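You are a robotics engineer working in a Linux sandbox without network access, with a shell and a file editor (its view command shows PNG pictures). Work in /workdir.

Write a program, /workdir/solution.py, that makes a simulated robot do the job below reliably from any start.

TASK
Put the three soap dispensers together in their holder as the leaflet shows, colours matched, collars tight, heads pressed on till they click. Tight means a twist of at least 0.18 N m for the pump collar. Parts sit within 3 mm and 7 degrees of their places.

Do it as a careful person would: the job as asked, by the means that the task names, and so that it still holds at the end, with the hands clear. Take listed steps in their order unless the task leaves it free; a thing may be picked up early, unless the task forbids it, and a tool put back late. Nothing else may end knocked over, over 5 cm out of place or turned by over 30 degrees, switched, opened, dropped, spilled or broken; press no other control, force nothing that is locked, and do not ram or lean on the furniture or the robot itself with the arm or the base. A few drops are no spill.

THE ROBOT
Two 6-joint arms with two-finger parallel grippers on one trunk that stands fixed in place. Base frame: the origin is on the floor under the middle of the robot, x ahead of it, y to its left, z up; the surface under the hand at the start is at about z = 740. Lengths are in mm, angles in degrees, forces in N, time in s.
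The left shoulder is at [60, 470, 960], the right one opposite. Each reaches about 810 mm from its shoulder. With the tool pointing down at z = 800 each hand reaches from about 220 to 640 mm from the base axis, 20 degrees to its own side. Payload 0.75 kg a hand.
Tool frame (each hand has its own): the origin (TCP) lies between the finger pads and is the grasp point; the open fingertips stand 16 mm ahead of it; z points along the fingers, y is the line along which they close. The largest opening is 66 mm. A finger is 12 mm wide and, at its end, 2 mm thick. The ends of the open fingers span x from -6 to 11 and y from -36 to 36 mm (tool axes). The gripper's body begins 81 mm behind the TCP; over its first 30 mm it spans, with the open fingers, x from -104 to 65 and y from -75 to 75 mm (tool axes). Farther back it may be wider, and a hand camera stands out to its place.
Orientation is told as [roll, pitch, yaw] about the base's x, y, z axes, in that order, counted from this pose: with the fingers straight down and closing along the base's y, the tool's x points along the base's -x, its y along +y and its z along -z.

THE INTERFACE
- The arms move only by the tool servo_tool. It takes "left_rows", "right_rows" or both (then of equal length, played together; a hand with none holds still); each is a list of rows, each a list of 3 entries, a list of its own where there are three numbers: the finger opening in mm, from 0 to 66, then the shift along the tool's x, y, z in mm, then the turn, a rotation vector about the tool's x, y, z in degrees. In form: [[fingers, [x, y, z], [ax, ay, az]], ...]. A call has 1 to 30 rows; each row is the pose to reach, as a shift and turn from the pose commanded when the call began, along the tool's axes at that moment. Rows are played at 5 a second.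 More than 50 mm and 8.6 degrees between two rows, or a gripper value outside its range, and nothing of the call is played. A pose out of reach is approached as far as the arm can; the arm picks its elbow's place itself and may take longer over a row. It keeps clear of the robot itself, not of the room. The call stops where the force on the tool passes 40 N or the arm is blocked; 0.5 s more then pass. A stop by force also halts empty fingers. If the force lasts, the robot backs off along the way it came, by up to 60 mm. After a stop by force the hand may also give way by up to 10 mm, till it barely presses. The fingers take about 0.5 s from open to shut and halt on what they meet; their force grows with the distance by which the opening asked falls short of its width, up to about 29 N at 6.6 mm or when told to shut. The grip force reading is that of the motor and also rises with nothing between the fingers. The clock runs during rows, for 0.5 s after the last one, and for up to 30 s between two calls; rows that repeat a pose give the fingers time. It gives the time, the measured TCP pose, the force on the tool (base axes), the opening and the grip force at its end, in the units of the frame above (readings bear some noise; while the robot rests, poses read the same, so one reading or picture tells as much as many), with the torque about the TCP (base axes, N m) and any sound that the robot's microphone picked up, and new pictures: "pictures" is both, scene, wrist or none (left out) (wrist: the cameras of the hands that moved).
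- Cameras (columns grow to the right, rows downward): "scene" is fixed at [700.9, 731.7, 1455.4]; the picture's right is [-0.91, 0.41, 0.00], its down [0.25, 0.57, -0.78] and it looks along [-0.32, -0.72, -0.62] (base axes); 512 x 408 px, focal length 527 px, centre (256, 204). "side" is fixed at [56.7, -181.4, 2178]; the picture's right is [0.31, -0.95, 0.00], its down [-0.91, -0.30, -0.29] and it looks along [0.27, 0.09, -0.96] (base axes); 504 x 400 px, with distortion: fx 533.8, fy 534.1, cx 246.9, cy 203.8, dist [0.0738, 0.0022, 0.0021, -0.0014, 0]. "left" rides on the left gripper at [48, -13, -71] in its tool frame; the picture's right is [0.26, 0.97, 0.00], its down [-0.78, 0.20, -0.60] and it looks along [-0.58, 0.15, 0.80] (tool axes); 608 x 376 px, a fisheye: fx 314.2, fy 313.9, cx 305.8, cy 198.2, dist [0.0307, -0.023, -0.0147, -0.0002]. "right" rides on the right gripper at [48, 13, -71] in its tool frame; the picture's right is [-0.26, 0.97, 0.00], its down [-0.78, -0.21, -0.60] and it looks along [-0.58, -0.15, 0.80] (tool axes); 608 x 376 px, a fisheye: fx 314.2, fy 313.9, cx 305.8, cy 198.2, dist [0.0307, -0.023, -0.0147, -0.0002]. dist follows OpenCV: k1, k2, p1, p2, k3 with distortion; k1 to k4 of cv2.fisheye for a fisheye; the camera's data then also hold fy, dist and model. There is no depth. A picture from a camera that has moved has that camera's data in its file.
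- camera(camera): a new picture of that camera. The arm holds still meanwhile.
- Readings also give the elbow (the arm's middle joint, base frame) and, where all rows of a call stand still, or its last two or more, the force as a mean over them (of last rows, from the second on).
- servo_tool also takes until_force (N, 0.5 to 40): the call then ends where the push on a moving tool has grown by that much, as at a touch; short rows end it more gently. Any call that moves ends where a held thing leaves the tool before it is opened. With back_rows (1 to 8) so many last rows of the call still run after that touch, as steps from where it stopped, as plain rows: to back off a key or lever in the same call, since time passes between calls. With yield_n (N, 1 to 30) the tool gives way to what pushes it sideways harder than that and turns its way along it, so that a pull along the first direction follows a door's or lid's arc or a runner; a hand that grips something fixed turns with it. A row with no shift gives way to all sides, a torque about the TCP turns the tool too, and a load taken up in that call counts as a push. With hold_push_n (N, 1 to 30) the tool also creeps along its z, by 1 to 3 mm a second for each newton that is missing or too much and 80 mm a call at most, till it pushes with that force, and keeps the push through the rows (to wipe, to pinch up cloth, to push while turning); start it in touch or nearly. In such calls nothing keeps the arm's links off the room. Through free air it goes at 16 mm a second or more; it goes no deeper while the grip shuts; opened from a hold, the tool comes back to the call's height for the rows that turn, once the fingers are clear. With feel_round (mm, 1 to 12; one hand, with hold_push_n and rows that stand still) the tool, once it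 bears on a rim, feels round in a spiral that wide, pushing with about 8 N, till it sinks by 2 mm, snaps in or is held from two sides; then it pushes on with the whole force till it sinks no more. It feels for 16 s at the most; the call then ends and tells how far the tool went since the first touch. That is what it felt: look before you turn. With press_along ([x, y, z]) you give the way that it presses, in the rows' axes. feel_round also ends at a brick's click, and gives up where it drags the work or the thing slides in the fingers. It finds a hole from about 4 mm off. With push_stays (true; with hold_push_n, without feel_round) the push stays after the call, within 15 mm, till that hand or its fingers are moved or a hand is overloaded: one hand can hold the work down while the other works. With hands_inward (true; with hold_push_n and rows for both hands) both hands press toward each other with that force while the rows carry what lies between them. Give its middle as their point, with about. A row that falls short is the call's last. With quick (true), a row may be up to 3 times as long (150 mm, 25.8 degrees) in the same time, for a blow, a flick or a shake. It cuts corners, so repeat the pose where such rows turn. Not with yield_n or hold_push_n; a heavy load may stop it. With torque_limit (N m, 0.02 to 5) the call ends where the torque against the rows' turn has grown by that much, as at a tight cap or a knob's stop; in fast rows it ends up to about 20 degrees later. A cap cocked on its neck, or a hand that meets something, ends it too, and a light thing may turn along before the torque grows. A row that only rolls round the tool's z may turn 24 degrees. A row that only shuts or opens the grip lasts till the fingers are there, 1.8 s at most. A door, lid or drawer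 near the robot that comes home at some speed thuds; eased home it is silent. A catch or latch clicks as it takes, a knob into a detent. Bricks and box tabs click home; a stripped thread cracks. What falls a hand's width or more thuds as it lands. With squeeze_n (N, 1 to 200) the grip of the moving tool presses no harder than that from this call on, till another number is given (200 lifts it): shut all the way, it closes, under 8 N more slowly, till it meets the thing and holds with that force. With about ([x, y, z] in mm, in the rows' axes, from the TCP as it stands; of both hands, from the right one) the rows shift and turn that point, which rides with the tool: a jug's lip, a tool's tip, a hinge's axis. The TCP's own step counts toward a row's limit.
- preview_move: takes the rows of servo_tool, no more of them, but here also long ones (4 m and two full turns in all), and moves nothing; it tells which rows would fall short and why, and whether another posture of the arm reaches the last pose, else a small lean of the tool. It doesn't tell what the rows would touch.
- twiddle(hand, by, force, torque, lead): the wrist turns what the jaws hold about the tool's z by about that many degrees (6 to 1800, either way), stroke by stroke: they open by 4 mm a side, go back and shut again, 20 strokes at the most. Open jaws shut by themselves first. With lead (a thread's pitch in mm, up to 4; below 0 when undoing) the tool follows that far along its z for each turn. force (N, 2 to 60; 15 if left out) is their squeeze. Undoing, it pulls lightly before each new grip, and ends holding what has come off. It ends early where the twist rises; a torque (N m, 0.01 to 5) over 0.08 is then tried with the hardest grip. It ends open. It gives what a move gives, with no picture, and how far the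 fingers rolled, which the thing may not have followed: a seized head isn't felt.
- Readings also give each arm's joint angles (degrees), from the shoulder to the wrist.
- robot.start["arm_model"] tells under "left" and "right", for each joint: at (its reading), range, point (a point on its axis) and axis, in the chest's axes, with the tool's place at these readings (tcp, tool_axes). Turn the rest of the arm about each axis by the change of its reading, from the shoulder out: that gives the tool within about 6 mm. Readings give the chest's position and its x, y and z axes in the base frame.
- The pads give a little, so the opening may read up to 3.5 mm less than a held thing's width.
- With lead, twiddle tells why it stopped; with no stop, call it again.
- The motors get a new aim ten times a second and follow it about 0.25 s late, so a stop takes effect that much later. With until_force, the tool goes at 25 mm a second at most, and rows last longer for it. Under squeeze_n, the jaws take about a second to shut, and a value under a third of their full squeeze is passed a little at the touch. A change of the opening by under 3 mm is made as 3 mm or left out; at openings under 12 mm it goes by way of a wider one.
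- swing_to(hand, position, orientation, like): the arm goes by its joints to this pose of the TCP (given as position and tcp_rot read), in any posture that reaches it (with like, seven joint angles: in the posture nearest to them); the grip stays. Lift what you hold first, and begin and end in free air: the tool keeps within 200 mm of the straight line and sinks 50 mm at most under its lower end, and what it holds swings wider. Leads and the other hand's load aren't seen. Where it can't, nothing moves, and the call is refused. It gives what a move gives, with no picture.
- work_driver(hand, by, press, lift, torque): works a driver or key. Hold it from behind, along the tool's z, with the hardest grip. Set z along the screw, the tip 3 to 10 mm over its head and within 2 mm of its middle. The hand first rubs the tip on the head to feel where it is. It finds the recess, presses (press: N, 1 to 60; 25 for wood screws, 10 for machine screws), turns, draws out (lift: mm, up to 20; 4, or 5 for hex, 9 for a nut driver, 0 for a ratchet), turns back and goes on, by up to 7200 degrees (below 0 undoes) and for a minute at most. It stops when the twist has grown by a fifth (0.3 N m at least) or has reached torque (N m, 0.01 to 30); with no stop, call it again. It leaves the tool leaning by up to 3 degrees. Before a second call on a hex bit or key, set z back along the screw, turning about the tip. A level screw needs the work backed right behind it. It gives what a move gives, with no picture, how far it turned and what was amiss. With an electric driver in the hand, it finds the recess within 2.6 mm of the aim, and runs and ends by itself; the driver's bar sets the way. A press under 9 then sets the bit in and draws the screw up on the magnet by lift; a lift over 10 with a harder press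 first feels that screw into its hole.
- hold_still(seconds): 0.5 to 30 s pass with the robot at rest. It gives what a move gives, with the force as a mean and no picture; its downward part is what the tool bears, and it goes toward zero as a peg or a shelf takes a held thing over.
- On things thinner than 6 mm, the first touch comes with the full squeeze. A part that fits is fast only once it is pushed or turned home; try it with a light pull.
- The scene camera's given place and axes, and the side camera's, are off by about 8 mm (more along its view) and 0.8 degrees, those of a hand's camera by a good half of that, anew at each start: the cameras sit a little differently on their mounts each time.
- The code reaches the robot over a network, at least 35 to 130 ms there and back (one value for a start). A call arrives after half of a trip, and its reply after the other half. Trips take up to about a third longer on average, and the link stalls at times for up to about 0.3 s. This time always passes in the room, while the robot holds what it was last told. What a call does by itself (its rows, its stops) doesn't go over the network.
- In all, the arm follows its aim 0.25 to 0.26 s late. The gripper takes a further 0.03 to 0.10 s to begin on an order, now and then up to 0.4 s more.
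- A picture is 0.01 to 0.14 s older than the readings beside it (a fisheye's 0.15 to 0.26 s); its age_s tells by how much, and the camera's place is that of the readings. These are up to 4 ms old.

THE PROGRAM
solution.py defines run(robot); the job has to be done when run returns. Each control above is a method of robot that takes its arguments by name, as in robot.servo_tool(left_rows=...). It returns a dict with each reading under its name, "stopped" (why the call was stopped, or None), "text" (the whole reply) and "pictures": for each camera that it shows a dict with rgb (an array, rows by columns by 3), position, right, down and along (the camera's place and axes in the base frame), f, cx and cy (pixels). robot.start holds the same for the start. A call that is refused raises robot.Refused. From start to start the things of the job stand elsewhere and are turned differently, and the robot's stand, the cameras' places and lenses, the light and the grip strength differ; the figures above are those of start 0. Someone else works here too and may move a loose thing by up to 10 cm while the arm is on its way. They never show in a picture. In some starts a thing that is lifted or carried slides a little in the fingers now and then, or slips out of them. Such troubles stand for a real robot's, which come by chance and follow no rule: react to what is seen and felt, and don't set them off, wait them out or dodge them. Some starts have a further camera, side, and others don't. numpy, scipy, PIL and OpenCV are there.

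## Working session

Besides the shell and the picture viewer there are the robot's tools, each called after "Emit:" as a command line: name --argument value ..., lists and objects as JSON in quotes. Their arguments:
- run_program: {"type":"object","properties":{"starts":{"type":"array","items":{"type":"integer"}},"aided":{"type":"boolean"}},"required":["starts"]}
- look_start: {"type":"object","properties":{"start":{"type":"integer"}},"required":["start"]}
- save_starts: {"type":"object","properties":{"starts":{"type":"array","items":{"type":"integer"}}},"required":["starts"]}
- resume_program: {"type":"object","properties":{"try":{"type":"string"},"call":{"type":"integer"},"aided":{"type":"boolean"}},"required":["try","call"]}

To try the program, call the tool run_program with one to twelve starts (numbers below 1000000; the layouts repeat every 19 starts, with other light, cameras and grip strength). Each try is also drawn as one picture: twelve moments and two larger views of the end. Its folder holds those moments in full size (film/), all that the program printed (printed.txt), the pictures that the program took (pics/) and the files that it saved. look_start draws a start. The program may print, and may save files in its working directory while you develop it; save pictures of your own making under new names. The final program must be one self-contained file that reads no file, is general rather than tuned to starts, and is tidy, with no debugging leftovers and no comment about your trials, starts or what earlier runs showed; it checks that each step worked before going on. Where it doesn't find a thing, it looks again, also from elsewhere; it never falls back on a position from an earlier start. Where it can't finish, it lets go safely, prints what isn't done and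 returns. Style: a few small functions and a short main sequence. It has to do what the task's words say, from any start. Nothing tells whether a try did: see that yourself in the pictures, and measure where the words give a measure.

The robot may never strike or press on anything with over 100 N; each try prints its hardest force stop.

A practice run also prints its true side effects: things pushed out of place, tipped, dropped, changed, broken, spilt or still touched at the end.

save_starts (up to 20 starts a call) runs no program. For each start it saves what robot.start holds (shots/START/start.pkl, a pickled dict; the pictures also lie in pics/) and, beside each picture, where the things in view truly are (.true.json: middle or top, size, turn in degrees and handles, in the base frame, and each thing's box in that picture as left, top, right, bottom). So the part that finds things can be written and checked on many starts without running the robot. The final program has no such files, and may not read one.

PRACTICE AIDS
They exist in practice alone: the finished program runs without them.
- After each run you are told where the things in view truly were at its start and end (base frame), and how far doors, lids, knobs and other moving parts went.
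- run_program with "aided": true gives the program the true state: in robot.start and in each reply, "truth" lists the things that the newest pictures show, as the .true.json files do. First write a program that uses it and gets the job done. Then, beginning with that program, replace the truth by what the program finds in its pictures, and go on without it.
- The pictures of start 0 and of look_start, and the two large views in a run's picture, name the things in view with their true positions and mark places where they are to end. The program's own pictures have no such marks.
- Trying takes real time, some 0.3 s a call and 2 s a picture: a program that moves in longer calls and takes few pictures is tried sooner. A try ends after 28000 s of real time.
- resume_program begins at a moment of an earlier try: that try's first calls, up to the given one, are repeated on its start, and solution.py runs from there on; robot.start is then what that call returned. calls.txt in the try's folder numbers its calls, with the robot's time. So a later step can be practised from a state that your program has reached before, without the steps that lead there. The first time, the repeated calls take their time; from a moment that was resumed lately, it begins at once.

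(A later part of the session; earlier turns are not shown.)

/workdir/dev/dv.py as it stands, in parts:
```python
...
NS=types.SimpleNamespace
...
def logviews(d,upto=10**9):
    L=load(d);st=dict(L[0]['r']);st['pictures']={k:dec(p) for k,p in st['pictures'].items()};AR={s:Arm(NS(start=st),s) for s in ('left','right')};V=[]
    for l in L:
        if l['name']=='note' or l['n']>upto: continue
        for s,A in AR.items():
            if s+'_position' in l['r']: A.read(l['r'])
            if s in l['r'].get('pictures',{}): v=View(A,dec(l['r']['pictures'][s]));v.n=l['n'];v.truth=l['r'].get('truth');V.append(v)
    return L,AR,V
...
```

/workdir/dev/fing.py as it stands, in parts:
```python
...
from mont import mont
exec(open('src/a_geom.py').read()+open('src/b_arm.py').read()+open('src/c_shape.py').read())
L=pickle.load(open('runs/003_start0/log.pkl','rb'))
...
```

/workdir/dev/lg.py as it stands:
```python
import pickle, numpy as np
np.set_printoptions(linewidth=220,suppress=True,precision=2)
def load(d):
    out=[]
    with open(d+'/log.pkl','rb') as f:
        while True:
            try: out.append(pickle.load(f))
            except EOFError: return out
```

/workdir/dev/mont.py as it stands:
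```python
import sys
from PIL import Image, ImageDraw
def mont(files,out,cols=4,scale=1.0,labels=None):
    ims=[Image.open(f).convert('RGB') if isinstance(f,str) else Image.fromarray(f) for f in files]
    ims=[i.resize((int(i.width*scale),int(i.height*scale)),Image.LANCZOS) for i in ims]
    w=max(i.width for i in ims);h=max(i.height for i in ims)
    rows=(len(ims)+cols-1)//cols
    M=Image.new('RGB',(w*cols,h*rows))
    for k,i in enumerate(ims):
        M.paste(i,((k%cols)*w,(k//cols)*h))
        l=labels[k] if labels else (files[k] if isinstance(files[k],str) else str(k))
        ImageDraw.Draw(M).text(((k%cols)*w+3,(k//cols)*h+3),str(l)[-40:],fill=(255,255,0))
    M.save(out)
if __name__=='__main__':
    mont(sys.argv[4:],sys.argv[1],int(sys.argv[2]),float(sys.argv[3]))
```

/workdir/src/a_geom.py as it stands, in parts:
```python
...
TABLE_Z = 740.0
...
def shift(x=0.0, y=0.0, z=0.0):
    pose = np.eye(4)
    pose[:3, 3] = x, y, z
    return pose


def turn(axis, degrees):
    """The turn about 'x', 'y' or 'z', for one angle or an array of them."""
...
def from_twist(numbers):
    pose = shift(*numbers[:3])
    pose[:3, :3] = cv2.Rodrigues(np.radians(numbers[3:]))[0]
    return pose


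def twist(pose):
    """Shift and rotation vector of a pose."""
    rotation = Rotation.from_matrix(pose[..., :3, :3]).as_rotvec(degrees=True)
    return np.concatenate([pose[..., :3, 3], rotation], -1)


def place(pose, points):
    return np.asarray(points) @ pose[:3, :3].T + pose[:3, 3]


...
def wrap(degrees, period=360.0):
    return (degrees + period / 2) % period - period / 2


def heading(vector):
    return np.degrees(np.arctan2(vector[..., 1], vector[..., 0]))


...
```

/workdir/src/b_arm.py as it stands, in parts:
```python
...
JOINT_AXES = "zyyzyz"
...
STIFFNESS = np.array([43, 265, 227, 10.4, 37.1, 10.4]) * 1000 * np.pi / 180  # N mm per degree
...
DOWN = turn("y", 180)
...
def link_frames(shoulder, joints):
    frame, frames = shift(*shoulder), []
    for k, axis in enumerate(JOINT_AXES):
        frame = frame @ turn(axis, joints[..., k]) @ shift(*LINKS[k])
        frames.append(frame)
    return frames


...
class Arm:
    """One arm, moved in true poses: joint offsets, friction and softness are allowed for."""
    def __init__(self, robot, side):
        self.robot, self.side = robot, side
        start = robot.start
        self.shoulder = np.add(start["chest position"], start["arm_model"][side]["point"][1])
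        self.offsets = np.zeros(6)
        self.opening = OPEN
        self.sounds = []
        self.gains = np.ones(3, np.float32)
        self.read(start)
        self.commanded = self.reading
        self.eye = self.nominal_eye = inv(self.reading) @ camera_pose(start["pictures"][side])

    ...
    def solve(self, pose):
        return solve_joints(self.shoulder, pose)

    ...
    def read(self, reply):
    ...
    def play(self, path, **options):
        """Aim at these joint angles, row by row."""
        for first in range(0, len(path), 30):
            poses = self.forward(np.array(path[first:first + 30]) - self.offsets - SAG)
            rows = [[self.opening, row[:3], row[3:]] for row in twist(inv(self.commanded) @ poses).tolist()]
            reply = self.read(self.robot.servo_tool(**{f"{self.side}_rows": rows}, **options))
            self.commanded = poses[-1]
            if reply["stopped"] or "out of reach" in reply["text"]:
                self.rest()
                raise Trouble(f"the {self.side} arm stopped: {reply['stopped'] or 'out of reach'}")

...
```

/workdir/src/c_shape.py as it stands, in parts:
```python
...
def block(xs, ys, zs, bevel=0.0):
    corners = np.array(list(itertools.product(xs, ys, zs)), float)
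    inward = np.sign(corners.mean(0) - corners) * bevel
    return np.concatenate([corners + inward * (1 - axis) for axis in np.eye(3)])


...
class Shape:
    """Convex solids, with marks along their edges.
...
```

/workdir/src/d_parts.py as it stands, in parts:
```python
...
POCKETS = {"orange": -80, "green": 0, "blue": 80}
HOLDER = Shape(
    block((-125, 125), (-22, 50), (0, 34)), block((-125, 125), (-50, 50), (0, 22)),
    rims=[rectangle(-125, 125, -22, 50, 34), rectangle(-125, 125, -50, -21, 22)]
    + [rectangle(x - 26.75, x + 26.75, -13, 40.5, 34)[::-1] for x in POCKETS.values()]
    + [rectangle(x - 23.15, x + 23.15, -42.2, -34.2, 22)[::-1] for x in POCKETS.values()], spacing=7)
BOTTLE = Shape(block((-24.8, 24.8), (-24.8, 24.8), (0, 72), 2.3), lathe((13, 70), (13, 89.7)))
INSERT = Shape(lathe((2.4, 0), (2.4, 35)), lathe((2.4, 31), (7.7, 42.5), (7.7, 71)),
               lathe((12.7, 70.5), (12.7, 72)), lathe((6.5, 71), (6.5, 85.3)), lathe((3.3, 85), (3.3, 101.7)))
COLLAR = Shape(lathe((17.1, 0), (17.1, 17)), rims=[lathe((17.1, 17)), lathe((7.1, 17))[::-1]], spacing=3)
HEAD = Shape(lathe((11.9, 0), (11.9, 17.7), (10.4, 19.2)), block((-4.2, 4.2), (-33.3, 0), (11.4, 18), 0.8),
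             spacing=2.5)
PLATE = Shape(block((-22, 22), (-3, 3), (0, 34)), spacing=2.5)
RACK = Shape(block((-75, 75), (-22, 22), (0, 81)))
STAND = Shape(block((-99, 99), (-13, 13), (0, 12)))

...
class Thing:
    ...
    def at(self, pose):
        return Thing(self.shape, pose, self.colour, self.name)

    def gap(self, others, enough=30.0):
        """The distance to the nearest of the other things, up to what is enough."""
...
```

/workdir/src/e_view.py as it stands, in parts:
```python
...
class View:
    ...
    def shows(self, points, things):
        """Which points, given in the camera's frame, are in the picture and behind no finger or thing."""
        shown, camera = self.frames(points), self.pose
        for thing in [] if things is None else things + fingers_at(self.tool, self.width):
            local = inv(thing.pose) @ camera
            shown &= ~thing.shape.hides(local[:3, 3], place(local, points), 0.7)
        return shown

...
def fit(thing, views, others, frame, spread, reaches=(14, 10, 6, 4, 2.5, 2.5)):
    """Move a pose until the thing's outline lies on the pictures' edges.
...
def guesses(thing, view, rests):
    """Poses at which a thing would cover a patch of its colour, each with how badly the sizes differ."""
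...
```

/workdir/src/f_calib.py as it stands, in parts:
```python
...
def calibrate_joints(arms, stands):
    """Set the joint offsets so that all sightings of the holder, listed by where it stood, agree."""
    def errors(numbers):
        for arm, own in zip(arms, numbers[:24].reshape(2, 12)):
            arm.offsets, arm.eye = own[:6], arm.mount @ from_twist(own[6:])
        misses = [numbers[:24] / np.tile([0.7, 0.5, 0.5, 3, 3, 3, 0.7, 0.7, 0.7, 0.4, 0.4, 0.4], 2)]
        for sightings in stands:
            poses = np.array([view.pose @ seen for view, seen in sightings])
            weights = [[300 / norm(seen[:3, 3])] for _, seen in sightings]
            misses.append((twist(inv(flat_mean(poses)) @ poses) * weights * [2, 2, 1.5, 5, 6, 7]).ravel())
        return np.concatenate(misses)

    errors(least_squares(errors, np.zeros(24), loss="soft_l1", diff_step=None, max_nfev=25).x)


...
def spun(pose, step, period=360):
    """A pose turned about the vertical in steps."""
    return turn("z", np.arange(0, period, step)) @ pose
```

View /workdir/v/a.png

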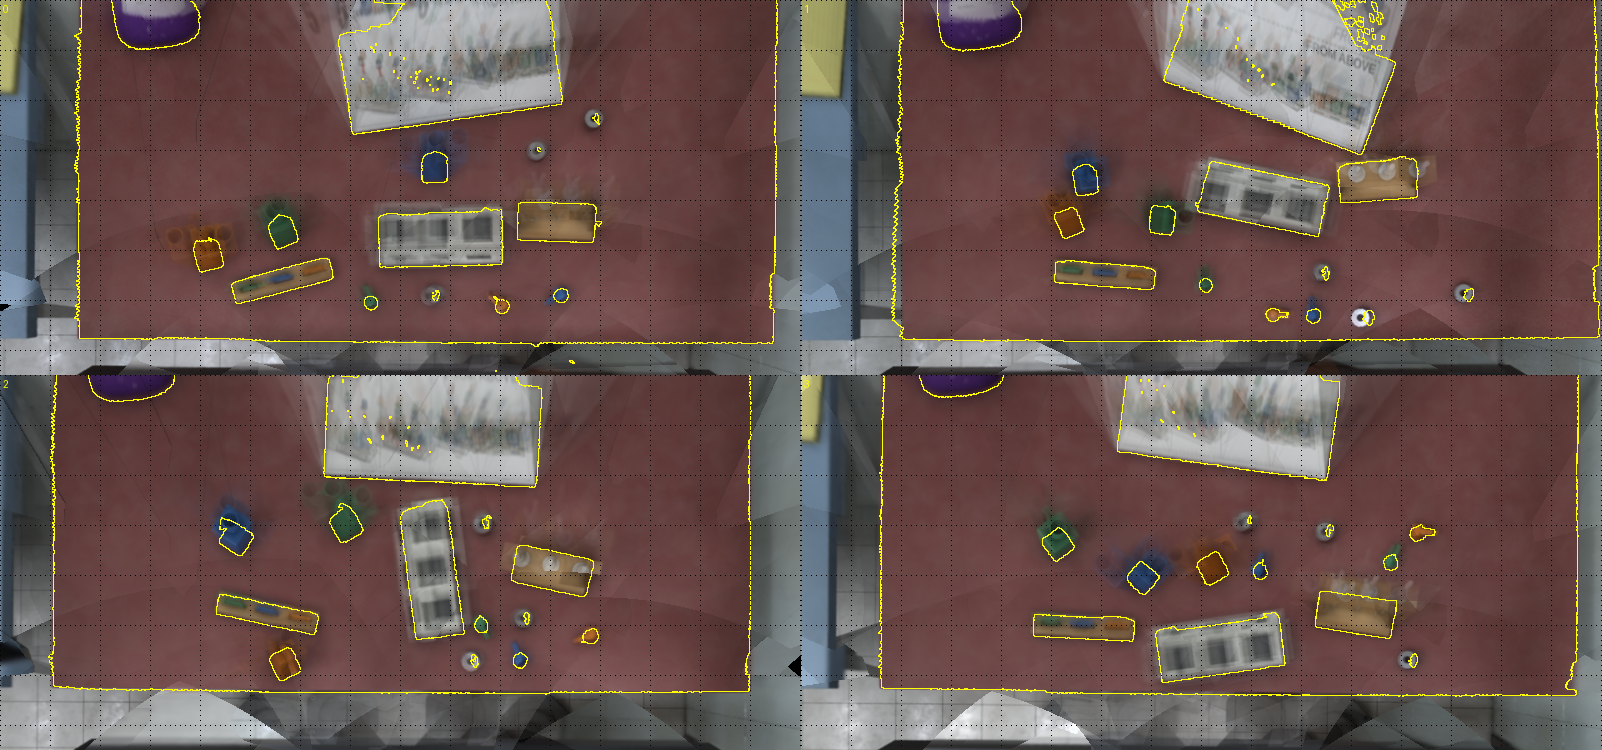

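```bash
cd /workdir && python - <<'E'
s=open('src/d_parts.py').read()
s=s.replace("RACK = Shape(block((-75, 75), (-22, 22), (0, 81)))","RACK = Shape(block((-73, 73), (-21, 21), (0, 81)), block((-79, 79), (-38, 38), (0, 7)), spacing=8)")
s=s.replace("STAND = Shape(block((-99, 99), (-13, 13), (0, 12)))","STAND = Shape(block((-99, 99), (-20, 20), (0, 14)), spacing=8)\nPERIODS = {HOLDER: 360, BOTTLE: 90, INSERT: 15, COLLAR: 15, HEAD: 360, PLATE: 180}  # of their symmetry")
open('src/d_parts.py','w').write(s)
s=open('src/f_calib.py').read()
s=s.replace('''        for arm, own in zip(arms, numbers[:24].reshape(2, 12)):
            arm.offsets, arm.eye = own[:6], arm.mount @ from_twist(own[6:])
        misses = [numbers[:24] / np.tile([0.7, 0.5, 0.5, 3, 3, 3, 0.7, 0.7, 0.7, 0.4, 0.4, 0.4], 2)]''','''        for arm, own in zip(arms, numbers.reshape(2, -1) * spread):
            arm.offsets, arm.eye, arm.shoulder = own[:6], arm.mount @ from_twist(own[6:12]), arm.base + own[12:]
        misses = [numbers]''')
s=s.replace('''    def errors(numbers):''','''    spread = np.repeat([0.6, 3, 0.7, 0.4, 2], 3)

    def errors(numbers):''').replace('np.zeros(24), loss="soft_l1", diff_step=None,','np.zeros(30), loss="soft_l1",')
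open('src/f_calib.py','w').write(s)
s=open('src/b_arm.py').read()
s=s.replace("self.shoulder = np.add","self.shoulder = self.base = np.add")
open('src/b_arm.py','w').write(s)
E
python dev/t_cal.py; python - <<'E'
import pickle
for s in (0,1,3,13):
    r=pickle.load(open(f'/workdir/shots/{s}/start.pkl','rb'));print(r['chest position'],r['chest axes'][0],r['arm_model']['left']['point'][1])
E
```

```text
runs/007_start0 xx.xx.x..x.......x.xxx. xxxxx.xx.x......xx.xxx. [418.33 -78.99 740.     0.     0.   -88.73] [0.35 0.38 0.73 0.17 0.13 0.05] 3
   [ 0.3  -0.26 -0.18 -2.35 -0.2  -1.09] [-3.36 -4.45  4.58  0.02  0.58 -0.02]
   [-0.59 -0.34  0.26  0.55  1.46 -2.19] [-1.55  0.55  1.26 -0.1   0.12 -0.17]
runs/007_start1 .x.x..x..x......x...xx. .x.xx.xxxx......x.xxxx. [ 500.61 -122.39  740.      0.      0.     78.34] [0.45 0.28 0.51 0.17 0.16 0.08] 3
   [-0.45  0.42 -0.86  1.93  1.17 -3.01] [ 0.44  1.63 -2.47  0.45  0.05 -0.47]
   [ 0.64  0.23 -0.03 -0.87 -1.08 -2.4 ] [-2.64  2.89  5.19 -0.27  0.07  0.47]
runs/007_start3 .x.x..xx.x......x...... .x.x..xxxx....x.x...xxx [ 500.73  -61.76  740.     -0.     -0.   -172.7 ] [0.42 1.05 1.35 0.24 0.23 0.17] 3
   [-0.97  0.13 -0.24  2.46 -0.71  1.59] [-1.46  1.96  5.74 -0.36 -0.3  -0.  ]
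   [-0.28  0.07  0.45 -0.06  0.21 -4.06] [-6.    1.66  4.25  0.01  0.29  0.04]
runs/007_start13 xxxxx.x..........x.xxx. xxxxx.xx........xx.xxx. [352.92 -37.52 740.     0.     0.    98.03] [0.31 0.32 0.7  0.28 0.09 0.09] 3
   [ 0.93 -0.36  0.07 -4.31 -0.58  1.67] [-1.08  1.11 -3.49 -0.14  0.06 -0.21]
   [ 0.    0.28  0.01 -1.61  1.97 -1.38] [-0.19  2.29  7.2   0.31  0.01  0.07]
[-0.0, 0.1, 960.3] [1.0, 0.0004, 0.0] [60.0, 470.0, 0.0]
[0.0, 0.2, 960.0] [1.0, 0.0, 0.0] [60.0, 470.0, 0.0]
[-0.0, 0.0, 959.9] [1.0, 0.0004, 0.0] [60.0, 470.0, 0.0]
[0.1, 0.1, 959.9] [1.0, 0.0, 0.0] [60.0, 470.0, 0.0]
```

```bash
cd /workdir && python - <<'E'
s=open('src/f_calib.py').read()
s=s.replace("arm.offsets, arm.eye, arm.shoulder = own[:6], arm.mount @ from_twist(own[6:12]), arm.base + own[12:]","arm.offsets, arm.eye = own[:6], arm.mount @ from_twist(own[6:])").replace("0.7, 0.4, 2], 3)","0.7, 0.4], 3)").replace("np.zeros(30)","np.zeros(24)")
open('src/f_calib.py','w').write(s)
s=open('src/b_arm.py').read()
s=s.replace("self.shoulder = self.base = np.add","self.shoulder = np.add")
open('src/b_arm.py','w').write(s)
E
cat > src/g_find.py <<'E'
# ---------------------------------------------------------------- finding things

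RESTING = (15, 15, 0.7, 0.3, 0.3, 15)


def upright(shape, foot=0.0, hidden=0.0):
    """A way to rest: the upright poses at a height over the table, and the level above which they show."""
    return spun(shift(z=TABLE_Z + foot), 15, PERIODS[shape]), TABLE_Z + hidden


def locate(thing, views, others, spread=RESTING, reaches=(14, 10, 6, 4, 2.5, 2.5)):
    return fit(thing, views, others, shift(*thing.middle), spread, reaches)


def search(thing, views, others, rests):
    """The pose of a thing that the pictures bear out best, or None."""
    ranked = sorted((guess for view in views for guess in guesses(thing, view, rests)), key=lambda item: item[0])
    free = (guess for guess in ranked if thing.at(guess[1]).gap(others, 0) > -2.5)
    best, best_share = None, 0.68
    for _, pose, view in itertools.islice(free, 60):
        pose, share = locate(thing.at(pose), [view], others, reaches=(8, 5, 3, 2.5))
        if share > best_share and thing.at(pose).gap(others, 0) > -2.5:
            near = best_views(thing.at(pose), views, others)
            pose, _ = locate(thing.at(pose), near, others, reaches=(5, 3))
            share = np.mean([locate(thing.at(pose), [view], others, (0.7,) * 6, (3, 2.5))[1] for view in near])
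            if share > best_share:
                best, best_share = pose, share
        if best_share > 0.93:
            break
    search.share = best_share
    return best


def best_views(thing, views, others):
    def worth(view):
        points = place(inv(view.pose) @ thing.pose, thing.shape.marks[::4, 0])
        return view.shows(points, others).mean() / norm(points[0])

    worths = np.array([worth(view) for view in views])
    return [views[k] for k in np.argsort(-worths)[:5] if worths[k] >= 0.45 * worths.max()]


def carrier(shape, things):
    """The rack or stand in which these things are lined up."""
    spots = np.array([thing.pose[:3, 3] for thing in things])
    along = np.linalg.svd(spots - spots.mean(0))[2][0]
    return Thing(shape, shift(*spots.mean(0)[:2], TABLE_Z) @ turn("z", heading(along)))


E
cat > dev/t_find.py <<'E'
exec(open('dev/dv.py').read())
import time
for s in (0,1,3,13):
    L,AR,V=logviews(f'runs/007_start{s}',67);C,H=pickle.load(open(f'dev/cal{s}.pkl','rb'))
    for k,A in AR.items(): A.offsets,A.eye=C[k]
    TR=[t for l in L if 'r' in l for t in l['r'].get('truth') or []]
    things=[Thing(HOLDER,H,'white')];out=[]
    for sh,nm,cols,rest in ((BOTTLE,'bottle',POCKETS,()),(INSERT,'insert',['white']*3,(12,82)),(PLATE,'plate',POCKETS,(4,14)),(HEAD,'head',POCKETS,()),(COLLAR,'collar',['white']*3,())):
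        extra=[Thing(Shape(block((0,999),(-999,999),(0,rest[1]-1)),spacing=999),shift(z=740))] if rest else []
        for e in extra: e.shape.distance=lambda p:np.ones(1)*99
        for c in cols:
            t0=time.time();t=Thing(sh,None,c,nm);t.pose=search(t,V,things+extra,[upright(sh,*rest)])
            if t.pose is None: out.append(f'{nm} NONE');continue
            things.append(t);tr=min((x for x in TR if nm in x['name']),key=lambda x:norm(x['centre']-t.middle))
            out.append(f"{nm} {search.share:.2f} {(t.middle-tr['centre']).round()} {wrap(heading(t.pose[:3,0])-tr['yaw'],PERIODS[sh]):.0f} {time.time()-t0:.0f}s")
        if rest: things.append(carrier(RACK if sh is INSERT else STAND,things[-3:]))
        print(s,' | '.join(out[-3:]))
E
python dev/t_cal.py >/dev/null; python dev/t_find.py
```

```text
0 bottle 0.99 [ 1. -3.  0.] -2 0s | bottle 0.97 [-0. -3. -0.] -0 0s | bottle 1.00 [-2. -3. -0.] -0 0s
0 insert 1.00 [-4. -3. -0.] 2 0s | insert 1.00 [-5. -3. -0.] 4 0s | insert 0.98 [-4. -3. -0.] 2 0s
0 plate 0.99 [-1. -2. -0.] -0 0s | plate 0.98 [ 1. -3.  0.] -1 0s | plate 1.00 [ 0. -2. -0.] -1 0s
0 head 1.00 [-3. -1.  1.] -1 0s | head 1.00 [-1. -3.  1.] 0 0s | head 0.98 [-4. -1.  1.] -0 0s
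0 collar 1.00 [-3. -2.  1.] 7 0s | collar 1.00 [-3. -4.  1.] -6 0s | collar 0.99 [-4. -6.  0.] 2 0s
1 bottle 1.00 [-0.  1.  1.] 1 0s | bottle 1.00 [-0.  2.  0.] 2 0s | bottle 0.99 [0. 1. 0.] -0 0s
1 insert 0.97 [ 3.  2. -1.] -5 0s | insert 0.97 [ 3.  3. -1.] -5 0s | insert 0.90 [ 2.  2. -1.] -4 1s
1 plate 1.00 [ 1.  0. -1.] -0 0s | plate 1.00 [-0.  2. -0.] -1 0s | plate 1.00 [ 1.  2. -1.] -1 0s
1 head 0.98 [1. 2. 1.] 0 0s | head 0.99 [-0.  2.  2.] -0 0s | head 0.98 [1. 2. 1.] 1 0s
1 collar 1.00 [2. 1. 0.] -6 0s | collar 1.00 [1. 2. 0.] 7 0s | collar 1.00 [2. 1. 0.] -1 0s
3 bottle 0.97 [ 1. -1.  0.] -1 0s | bottle 0.99 [ 1. -2. -1.] -1 0s | bottle 1.00 [ 3. -2. -2.] -1 0s
3 insert 0.94 [-1. -1. -0.] -3 0s | insert 0.98 [-2. -1. -0.] -3 0s | insert 0.93 [-2. -1. -0.] -2 0s
3 plate 1.00 [ 1. -1. -0.] -0 0s | plate 0.95 [ 3. -1. -1.] -2 0s | plate 0.96 [ 2. -2. -0.] 0 0s
3 head 0.99 [-1. -2. -0.] 0 0s | head 1.00 [-1. -1.  1.] -0 0s | head 0.98 [-2. -1.  1.] 1 0s
3 collar 1.00 [-1. -1. -0.] -2 0s | collar 1.00 [-1. -1.  1.] -6 0s | collar 1.00 [-1. -2.  0.] 4 0s
13 bottle 0.97 [-3. -5. -0.] -3 0s | bottle 0.98 [ 1. -7.  1.] -1 0s | bottle 0.96 [-1. -6.  0.] -0 0s
13 insert 0.99 [-6. -5. -1.] 6 0s | insert 0.99 [-5. -5. -1.] 7 0s | insert 0.98 [-5. -5. -1.] 6 0s
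13 plate 1.00 [-0. -5.  0.] -1 0s | plate 0.99 [-0. -5.  0.] -0 0s | plate 0.98 [-0. -5.  0.] -1 0s
13 head 1.00 [-8. -6.  0.] -1 0s | head 0.99 [-7. -6. -0.] -1 0s | head 0.98 [-4. -5.  0.] -1 0s
13 collar 1.00 [-8. -4.  0.] 6 0s | collar 1.00 [-5. -7. -0.] 5 0s | collar 1.00 [-4. -7.  1.] -1 0s
```

```bash
cd /workdir && cat > dev/t_sync.py <<'E'
exec(open('dev/dv.py').read())
def jac(A,q):
    F=link_frames(A.shoulder,q);P=[shift(*A.shoulder)]+F[:-1];ax=np.array([p[:3,'xyz'.index(a)] for p,a in zip(P,JOINT_AXES)])
    return np.c_[np.cross(ax,[(F[-1]-p)[:3,3] for p in P])/1000,ax]
for s in (0,1,3,13):
  L=load(f'runs/007_start{s}')
  for side in ('right','left')[:1+(s==0)]:
    A=Arm(NS(start=L[0]['r']),side);C=A.reading;D=[];T=[]
    for l in L:
        if l['name']=='servo_tool' and side+'_rows' in l['kw']:
            r=l['kw'][side+'_rows'][-1];C=C@from_twist(r[1]+r[2]);A.read(l['r'])
            D.append(A.solve(C)-A.motors);T.append(-jac(A,A.motors)@np.r_[A.force,A.torque])
    D=np.array(D);T=np.array(T);P=np.array([np.polyfit(T[:,j],D[:,j],1) for j in range(6)])
    print(s,side,len(D),'K',57.3/P[:,0],'c',P[:,1],'\n    std',D.std(0),'res',(D-T*P[:,0]).std(0),'resK',(D-T*1000/STIFFNESS).std(0))
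E
python dev/t_sync.py
```

```text
0 right 35 K [1675.69  621.91  401.56  173.24  434.24   10.48] c [-0.01 -0.17  0.08  0.02 -0.04  0.03] 
    std [0.23 0.5  0.46 0.41 0.33 0.41] res [0.23 0.5  0.4  0.4  0.3  0.3 ] resK [0.45 0.51 0.44 0.74 1.49 0.3 ]
0 left 14 K [  74.5   -86.92  319.7  -581.38  403.43   18.59] c [-0.16 -0.25 -0.18  0.33  0.14 -0.34] 
    std [0.39 0.41 0.47 0.53 0.27 0.46] res [0.36 0.29 0.34 0.53 0.2  0.42] resK [0.38 0.48 0.36 0.79 1.8  0.44]
1 right 35 K [205.06 720.21 465.44 204.26 508.24  11.46] c [ 0.02 -0.3   0.23 -0.15 -0.19  0.07] 
    std [0.23 0.48 0.44 0.38 0.33 0.37] res [0.21 0.48 0.4  0.38 0.31 0.2 ] resK [0.4  0.49 0.44 0.73 1.48 0.21]
3 right 35 K [ 689.14 -431.37  258.94  154.81 1465.33   12.53] c [ 0.07 -0.13 -0.13 -0.48  0.09  0.27] 
    std [0.3  0.45 0.5  0.36 0.27 0.42] res [0.3  0.44 0.34 0.36 0.27 0.33] resK [0.5  0.51 0.35 0.75 1.67 0.34]
13 right 35 K [ 225.63 2385.18  316.32  -93.74  535.12   10.39] c [ 0.04 -0.08  0.01 -0.24  0.05  0.13] 
    std [0.22 0.46 0.43 0.39 0.27 0.37] res [0.2  0.46 0.31 0.38 0.24 0.26] resK [0.38 0.47 0.33 0.89 1.67 0.26]
```

```bash
cd /workdir && cat > dev/t_sync.py <<'E'
exec(open('dev/dv.py').read())
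for s in (0,1,3,13):
  L=load(f'runs/007_start{s}')
  for side in ('right','left'):
    A=Arm(NS(start=L[0]['r']),side);C=A.reading;D=[];T=[]
    for l in L:
        if l['name']=='servo_tool' and side+'_rows' in l['kw']:
            R=l['kw'][side+'_rows'];Q=np.array([A.solve(C@from_twist(r[1]+r[2])) for r in R]);r=R[-1];C=C@from_twist(r[1]+r[2]);A.read(l['r'])
            if norm(r[1])>15: D.append(Q[-1]-A.motors);T.append(np.sign(Q[-1]-Q[-3]))
    D=np.array(D);T=np.array(T);P=np.array([np.polyfit(T[:,j],D[:,j],1) for j in range(6)])
    print(s,side[0],len(D),'F',P[:,0],'c',P[:,1],'res',(D-T*P[:,0]).std(0))
E
python dev/t_sync.py 2>/dev/null
```

```text
0 r 19 F [0.22 0.41 0.29 0.25 0.1  0.43] c [ 0.02 -0.19  0.04  0.05 -0.07 -0.03] res [0.2  0.45 0.44 0.38 0.38 0.33]
0 l 12 F [0.24 0.37 0.38 0.13 0.01 0.24] c [-0.14 -0.16 -0.16  0.28  0.1  -0.26] res [0.2  0.22 0.32 0.48 0.27 0.34]
1 r 19 F [0.28 0.42 0.32 0.23 0.17 0.42] c [ 0.01 -0.23  0.1  -0.17 -0.15  0.04] res [0.13 0.32 0.37 0.36 0.33 0.24]
1 l 12 F [0.18 0.29 0.29 0.22 0.08 0.39] c [-0.18 -0.11 -0.18  0.34  0.06 -0.2 ] res [0.27 0.3  0.53 0.5  0.43 0.32]
3 r 19 F [0.3  0.48 0.51 0.19 0.19 0.39] c [ 0.11 -0.1  -0.31 -0.5   0.13  0.28] res [0.26 0.23 0.37 0.37 0.28 0.38]
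3 l 12 F [0.2  0.24 0.25 0.21 0.08 0.33] c [ 0.03 -0.18  0.03 -0.17 -0.13  0.04] res [0.17 0.28 0.25 0.59 0.33 0.36]
13 r 19 F [0.2  0.47 0.47 0.11 0.07 0.34] c [ 0.05 -0.08 -0.11 -0.27  0.04  0.17] res [0.2  0.27 0.3  0.42 0.32 0.33]
13 l 12 F [0.28 0.31 0.36 0.19 0.03 0.44] c [-0.07 -0.18 -0.09  0.27 -0.04 -0.12] res [0.2  0.2  0.32 0.48 0.35 0.31]
```

```bash
cd /workdir && cat > dev/t_sync.py <<'E'
exec(open('dev/dv.py').read())
for s in (0,1,3,13):
  L=load(f'runs/007_start{s}')
  for side in ('right','left'):
    A=Arm(NS(start=L[0]['r']),side);C=C0=A.reading;CS=[];M=[];T=[]
    for l in L:
        if l['name']=='servo_tool' and side+'_rows' in l['kw']:
            R=l['kw'][side+'_rows'];Q=np.array([A.solve(C@from_twist(r[1]+r[2])) for r in R]);r=R[-1];C=C@from_twist(r[1]+r[2]);A.read(l['r'])
            if norm(r[1])>15: CS.append(inv(C0)@C);M.append(A.motors);T.append(np.clip((Q[-1]-Q[-4])*2,-1,1))
    CS=np.array(CS);T=np.array(T);M=np.array(M)
    f=lambda x:A.solve(C0@from_twist(x[:6])@CS)-M-T*x[6:12]-x[12:]
    x=least_squares(lambda x:np.r_[f(x).ravel(),x[12:]*.7],np.zeros(18)).x
    print(s,side[0],'E',x[:6].round(1),'F',x[6:12],'c',x[12:],'res',f(x).std(0),twist(inv(DOWN)@C0@from_twist(x[:6]))[3:].round(1))
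E
python dev/t_sync.py 2>/dev/null
```

```text
0 r E [-0.5  0.3 -8.2 -0.8 -0.9  0.2] F [0.31 0.48 0.41 0.24 0.11 0.43] c [-0.   -0.84 -0.55  0.06  0.01  0.11] res [0.1  0.39 0.3  0.11 0.24 0.16] [-0.1 -0.  -0.2]
0 l E [-0.9 -0.4 -8.   0.6 -0.8 -0.1] F [0.34 0.44 0.53 0.11 0.02 0.21] c [ 0.   -0.71 -0.65  0.16  0.32 -0.17] res [0.13 0.21 0.23 0.12 0.18 0.2 ] [-0.4  0.  -0.1]
1 r E [-0.6  0.2 -3.7 -0.6 -0.6  0.1] F [0.34 0.46 0.42 0.3  0.17 0.49] c [ 0.   -0.45 -0.37 -0.1  -0.22  0.06] res [0.13 0.31 0.28 0.11 0.27 0.14] [ 0.3  0.3 -0.2]
1 l E [-0.2 -0.4 -9.4  1.  -0.7 -0. ] F [0.25 0.41 0.47 0.23 0.16 0.36] c [ 0.   -0.62 -0.84 -0.11  0.26 -0.01] res [0.16 0.26 0.37 0.14 0.3  0.15] [0.  0.1 0.3]
3 r E [ 0.3 -0.2 -7.2 -1.1 -0.6  0.1] F [0.37 0.48 0.56 0.23 0.2  0.45] c [-0.   -0.73 -0.5  -0.05 -0.05  0.08] res [0.18 0.24 0.25 0.09 0.23 0.16] [ 0.   0.  -0.3]
3 l E [-1.2 -0.3 -6.8  0.4 -1.2 -0.1] F [0.29 0.32 0.39 0.2  0.11 0.34] c [-0.   -0.73 -0.28  0.12 -0.29 -0.07] res [0.14 0.22 0.2  0.12 0.21 0.25] [-0.1 -0.2  0.1]
13 r E [-0.5 -0.  -8.7 -0.8 -0.9 -0.1] F [0.27 0.49 0.56 0.19 0.08 0.37] c [ 0.   -0.71 -0.64 -0.2   0.08 -0.03] res [0.11 0.25 0.21 0.13 0.21 0.17] [ 0.3 -0.  -0.4]
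13 l E [ 0.2 -0.4 -7.1  0.9 -0.7  0.1] F [0.35 0.4  0.54 0.21 0.12 0.42] c [ 0.   -0.62 -0.68 -0.05  0.06  0.08] res [0.14 0.19 0.16 0.11 0.2  0.17] [-0.2  0.2  0.3]
```

```bash
cd /workdir && cat > dev/t_sync.py <<'E'
exec(open('dev/dv.py').read())
DS=[]
for s in (0,1,3,13):
  L=load(f'runs/007_start{s}')
  for side in ('right','left'):
    A=Arm(NS(start=L[0]['r']),side);C=C0=shift(*A.reading[:3,3])@DOWN;CS=[];M=[];T=[]
    for l in L:
        if l['name']=='servo_tool' and side+'_rows' in l['kw']:
            R=l['kw'][side+'_rows'];Q=np.array([A.solve(C@from_twist(r[1]+r[2])) for r in R]);r=R[-1];C=C@from_twist(r[1]+r[2]);q=A.motors-[0,.7,.55,0,0,0];A.read(l['r']);F=np.array([.31,.45,.5,.22,.13,.4])
            for x in Q: q=np.clip(q,x-F,x+F)
            if norm(r[1])>15: CS.append(C);M.append(A.motors);T.append((x-q)/F)
    M=np.array(M);Fr=link_frames(A.shoulder,M);z=Fr[-1][:,:3,2];g=lambda ax,v:-np.cross(ax,v)[:,2]
    DS.append((A,np.array(CS),M,np.array(T),np.c_[np.sin(np.radians(M[:,1]+11)),np.sin(np.radians(M[:,1]+M[:,2])),g(Fr[0][:,:3,1],z),g(Fr[2][:,:3,2],z),g(Fr[3][:,:3,1],z)]))
def f(x):
    o=[]
    for k,(A,CS,M,T,G) in enumerate(DS):
        sag=np.c_[0*G[:,0],G[:,:3]@x[6:9],G[:,1:3]@x[9:11],G[:,3]*x[11],G[:,4]*x[12],0*G[:,0]]
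        o.append(A.solve(shift(*x[15+3*k:18+3*k])@CS)-M-T*(x[:6]+abs(sag)*[0,x[13],x[14],0,0,0])+sag)
    return np.concatenate(o)
x=least_squares(lambda x:np.r_[f(x).ravel(),x*.02],np.r_[np.ones(15)*.3,np.zeros(24)]).x
print(x[:15],x[15:].reshape(-1,3).round(1).T,f(x).std(0))
E
python dev/t_sync.py
```

```text
[ 0.32  0.09  1.42  0.14  0.07  0.39  0.84  0.68  0.27  0.51  0.05  0.49  0.83  0.56 -1.93] [[ 1.2  0.5  0.5  1.1  1.2  0.9  1.4  0.4]
 [-0.8 -1.  -0.8  0.7 -1.  -0.1 -0.7  0.4]
 [ 7.6  8.6  7.4  8.7  7.8  7.7  9.9  8.4]] [0.22 0.2  0.29 0.13 0.23 0.22]
```

```bash
cd /workdir && sed -n '/^def run/,$p' runs/005_start2/solution.py | head -40; tail -22 runs/005_start2/out.txt | cut -c1-220; python - <<'E'
import sys; sys.path.insert(0,'dev')
from lg import *
for l in load('runs/006_start2'):
    if l['name']=='note' and l['tag'] in('j1','j4'): print(l['tag'],l['qc']-l['q'],l['T'][:3,3],l['F'])
E
```

```text
def run(robot):
    robot=Recorder(robot)
    L=Arm(robot,'left'); A=Arm(robot,'right')
    A.offsets=np.array([-0.3,0,-0.1,1,0.4,-0.7]); L.offsets=np.array([-.2,0,-.2,.1,.2,-4.1])
    L.move(tp([300,450,1000]))
    rng=np.random.default_rng(0)
    for k in range(6):
        T=tp([370,-120,900]+rng.uniform(-50,50,3),rng.uniform(-40,100))
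        A.move(T); e=[twist(inv(T)@A.pose)[:3]]
        T=raised(T,-20); A.move(T,speed=50,within=100); e.append((A.pose-T)[:3,3])
        for i in range(4):
            A.play([A.solve(T)],learn=True); e.append((A.pose-T)[:3,3])
        T=raised(T,-8); A.move(T,speed=25); e.append((A.pose-T)[:3,3])
        say(*[x.round(1) for x in e])
    A.opening=45
    A.move(tp([424,-110,880],-2),within=2); robot.camera(camera='right')
    A.move(tp([424,-110,800],-2),speed=80,within=1); robot.camera(camera='right')
    A.move(tp([424,-110,771],-2),speed=50,within=1); robot.camera(camera='right')
    A.fingers(0); say(A.width,A.force,A.pose[:3,3])
    q=A.joints
    for f in (3,6,9,12,15):
        A.play([q]*3,push=-f); say('pull',f,A.width,A.force,A.torque,A.pose[:3,3])
    r=robot.camera(camera='right'); say([t for t in r['truth'] if 'holder' in t['name']])
    A.move(tp([424,-110,820],-2),speed=40); say(A.width,A.force,A.torque,A.pose[:3,3])
    r=robot.camera(camera='scene'); say([t for t in r['truth'] if 'holder' in t['name']])
    A.move(tp([424,-110,808],-2),speed=40); say(A.width,A.force,A.torque,A.pose[:3,3])
    A.move(tp([440,-30,800],40),speed=40); say(A.width,A.force,A.torque,A.pose[:3,3])
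    r=robot.camera(camera='scene'); say([t for t in r['truth'] if 'holder' in t['name']])
    A.move(tp([440,-30,771],40),speed=40); say(A.width,A.force,A.torque,A.pose[:3,3])
    A.fingers(45)
    A.move(tp([440,-30,860],40));robot.camera(camera='right')
    A.move(tp([300,-450,950]))
    A.fingers(0)
    T=tp([420,-480,762]); A.move(raised(T,100)); A.move(T,speed=80,within=1); say('table',A.pose[:3,3],A.force)
    for d in range(5):
        T=raised(T,-2); A.move(T,speed=20); say('table',T[2,3],A.pose[:3,3],A.force)
    T=A.pose;q=A.joints
    for f in (0,5,10,15,20,25,10,0):
        A.play([q]*3,push=f); say('push',f,A.force,A.torque,twist(inv(T)@A.pose),A.joints-q)
    A.move(raised(T,200))
[66 83] 28.3 [-11.5 -12.  -10.2] [-0.21 -0.55 -0.05] [435.09 -35.46 779.59]
[67 83] [{'name': 'cream holder', 'centre': [399.0, -15.0, 765.0], 'size': [250.0, 100.0, 34.0], 'yaw': -50.0, 'tilt': 2, 'foot_top_z': [744.0, 785.0]}]
[68 84] 28.3 [-5.5 -6.3  9.1] [-0.42  0.16  0.16] [435.71 -35.65 770.71]
[80 100] table [ 418.56 -480.84  762.09] [-0.4 -1.2 -3.8]
[81 101] table 760.0 [ 419.88 -479.24  760.6 ] [-4.5  0.3  3.1]
[82 102] table 758.0 [ 419.88 -479.38  758.59] [ 1.3 -0.4  2. ]
[83 103] table 756.0 [ 420.98 -479.17  756.6 ] [-5.  -1.1  2.6]
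[84 104] table 754.0 [ 421.46 -479.3   756.48] [ 0.9  1.2 10.3]
[85 105] table 752.0 [ 421.38 -479.49  756.39] [-1.7  0.9 15.7]
[86 106] push 0 [ 0.8 -0.2  8.6] [-0.02  0.05 -0.03] [ 0.09  0.01 -0.11 -0.2  -0.   -0.  ] [-0.11 -0.03  0.02  0.35  0.01 -0.4 ]
[87 108] push 5 [ 1.1 -0.7 11.6] [0.03 0.02 0.06] [ 0.11  0.09 -0.09  0.1  -0.1   0.1 ] [ 0.07 -0.07  0.11 -0.18 -0.14  0.32]
[88 109] push 10 [-3.1  1.1 10.2] [-0.03 -0.01 -0.04] [ 0.09  0.02 -0.11 -0.21  0.2  -0.  ] [-0.11  0.05 -0.15  0.34  0.3  -0.39]
[89 110] push 15 [ 7.1 -0.5  7.2] [-0.03  0.14  0.11] [ 0.28  0.09 -0.2  -0.2  -0.3   0.  ] [-0.1  -0.18  0.31  0.37 -0.43 -0.4 ]
[90 111] push 20 [-1.2 -1.5 18.9] [-0.02  0.09  0.01] [ 0.1  -0.01 -0.1   0.01 -0.2   0.2 ] [-0.   -0.1   0.19  0.   -0.28  0.2 ]
[91 112] push 25 [-2.2  0.  23.5] [ 0.01  0.16 -0.15] [ 0.    0.01 -0.   -0.    0.1  -0.1 ] [ 0.    0.04 -0.08 -0.    0.14 -0.1 ]
[92 114] push 10 [ 2.5 -1.2  5.9] [-0.01 -0.01  0.04] [ 0.1  0.1 -0.2 -0.   0.  -0. ] [ 0.02 -0.04  0.02 -0.    0.02  0.02]
[93 115] push 0 [ 2.6 -0.7  8.2] [-0.03  0.2   0.07] [ 0.1   0.09 -0.2   0.   -0.1   0.1 ] [ 0.01 -0.08  0.11  0.   -0.12  0.11]
[97 121] pic [377, 240, 770]
[97 121] skip [-45.6    7.46 139.58  66.8   14.6  -90.46]
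[99 124] pic [377, 240, 770]
[102 132] pic [377, 240, 770]
[106 144] pic [377, 240, 770]
j1 [ 0.58 -1.19  0.74 -0.33 -0.49  0.19] [ 424.4 -109.3  770.9] [3.6 2.6 0.9]
j1 [ 0.98 -1.19  0.74 -0.33 -0.49  0.19] [ 424.4 -109.3  770.9] [4.5 0.5 0.9]
j1 [ 1.38 -1.2   0.74 -0.33 -0.48  0.19] [ 424.4 -109.3  770.8] [ 3.9 -0.4 -0.8]
j1 [ 1.69 -1.15  0.66 -0.07 -0.39 -0.03] [ 424.4 -109.3  770.9] [ 3.7 -1.9 -1.1]
j1 [ 0.89 -1.17  0.69 -0.07 -0.4  -0.03] [ 424.4 -109.2  770.9] [3.5 0.5 0.3]
j1 [ 0.09 -1.15  0.66 -0.07 -0.39 -0.03] [ 424.4 -109.3  770.9] [-1.6 -0.8 -0.2]
j1 [-0.71 -1.15  0.66 -0.07 -0.39 -0.03] [ 424.4 -109.3  770.9] [-0.9  0.5 -0.3]
j1 [-1.27 -1.18  0.76 -0.25 -0.74  0.21] [ 425.  -110.9  771.1] [-1.2  1.1 -1.1]
j1 [ 0.33 -1.11  0.61 -0.25 -0.51  0.21] [ 425.1 -110.9  771. ] [6.2 4.9 0.6]
j4 [ 0.33 -1.11  0.61  0.45 -0.51  0.21] [ 425.1 -110.9  771. ] [5.8 3.3 0.5]
j4 [ 0.33 -1.13  0.63  1.15 -0.52  0.1 ] [ 425.1 -110.8  771. ] [7.2 2.9 0.6]
j4 [ 0.59 -1.13  0.65  1.1  -0.58  0.56] [ 425.1 -111.   771. ] [6.4 3.4 0.4]
j4 [ 0.68 -1.19  0.75  1.55 -0.7   0.58] [ 425.2 -111.   771. ] [8.5 2.3 0.1]
j4 [ 0.71 -1.14  0.66  0.07 -0.58  0.65] [ 425.2 -111.   771. ] [6.6 2.4 0.3]
j4 [ 0.42 -1.16  0.69 -0.5  -0.62  0.02] [ 425.1 -110.9  771. ] [4.5 3.8 0.6]
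j4 [ 0.12 -1.08  0.54 -1.06 -0.43 -0.32] [ 425.  -110.8  771. ] [2.8 3.8 0.8]
j4 [-0.13 -1.09  0.56 -1.54 -0.25 -0.37] [ 425.9 -110.6  771.1] [0.9 4.7 0.3]
j4 [ 0.17 -1.06  0.49  0.43 -0.18  0.17] [ 425.9 -110.8  771. ] [ 0.  -0.5 -0.7]
```

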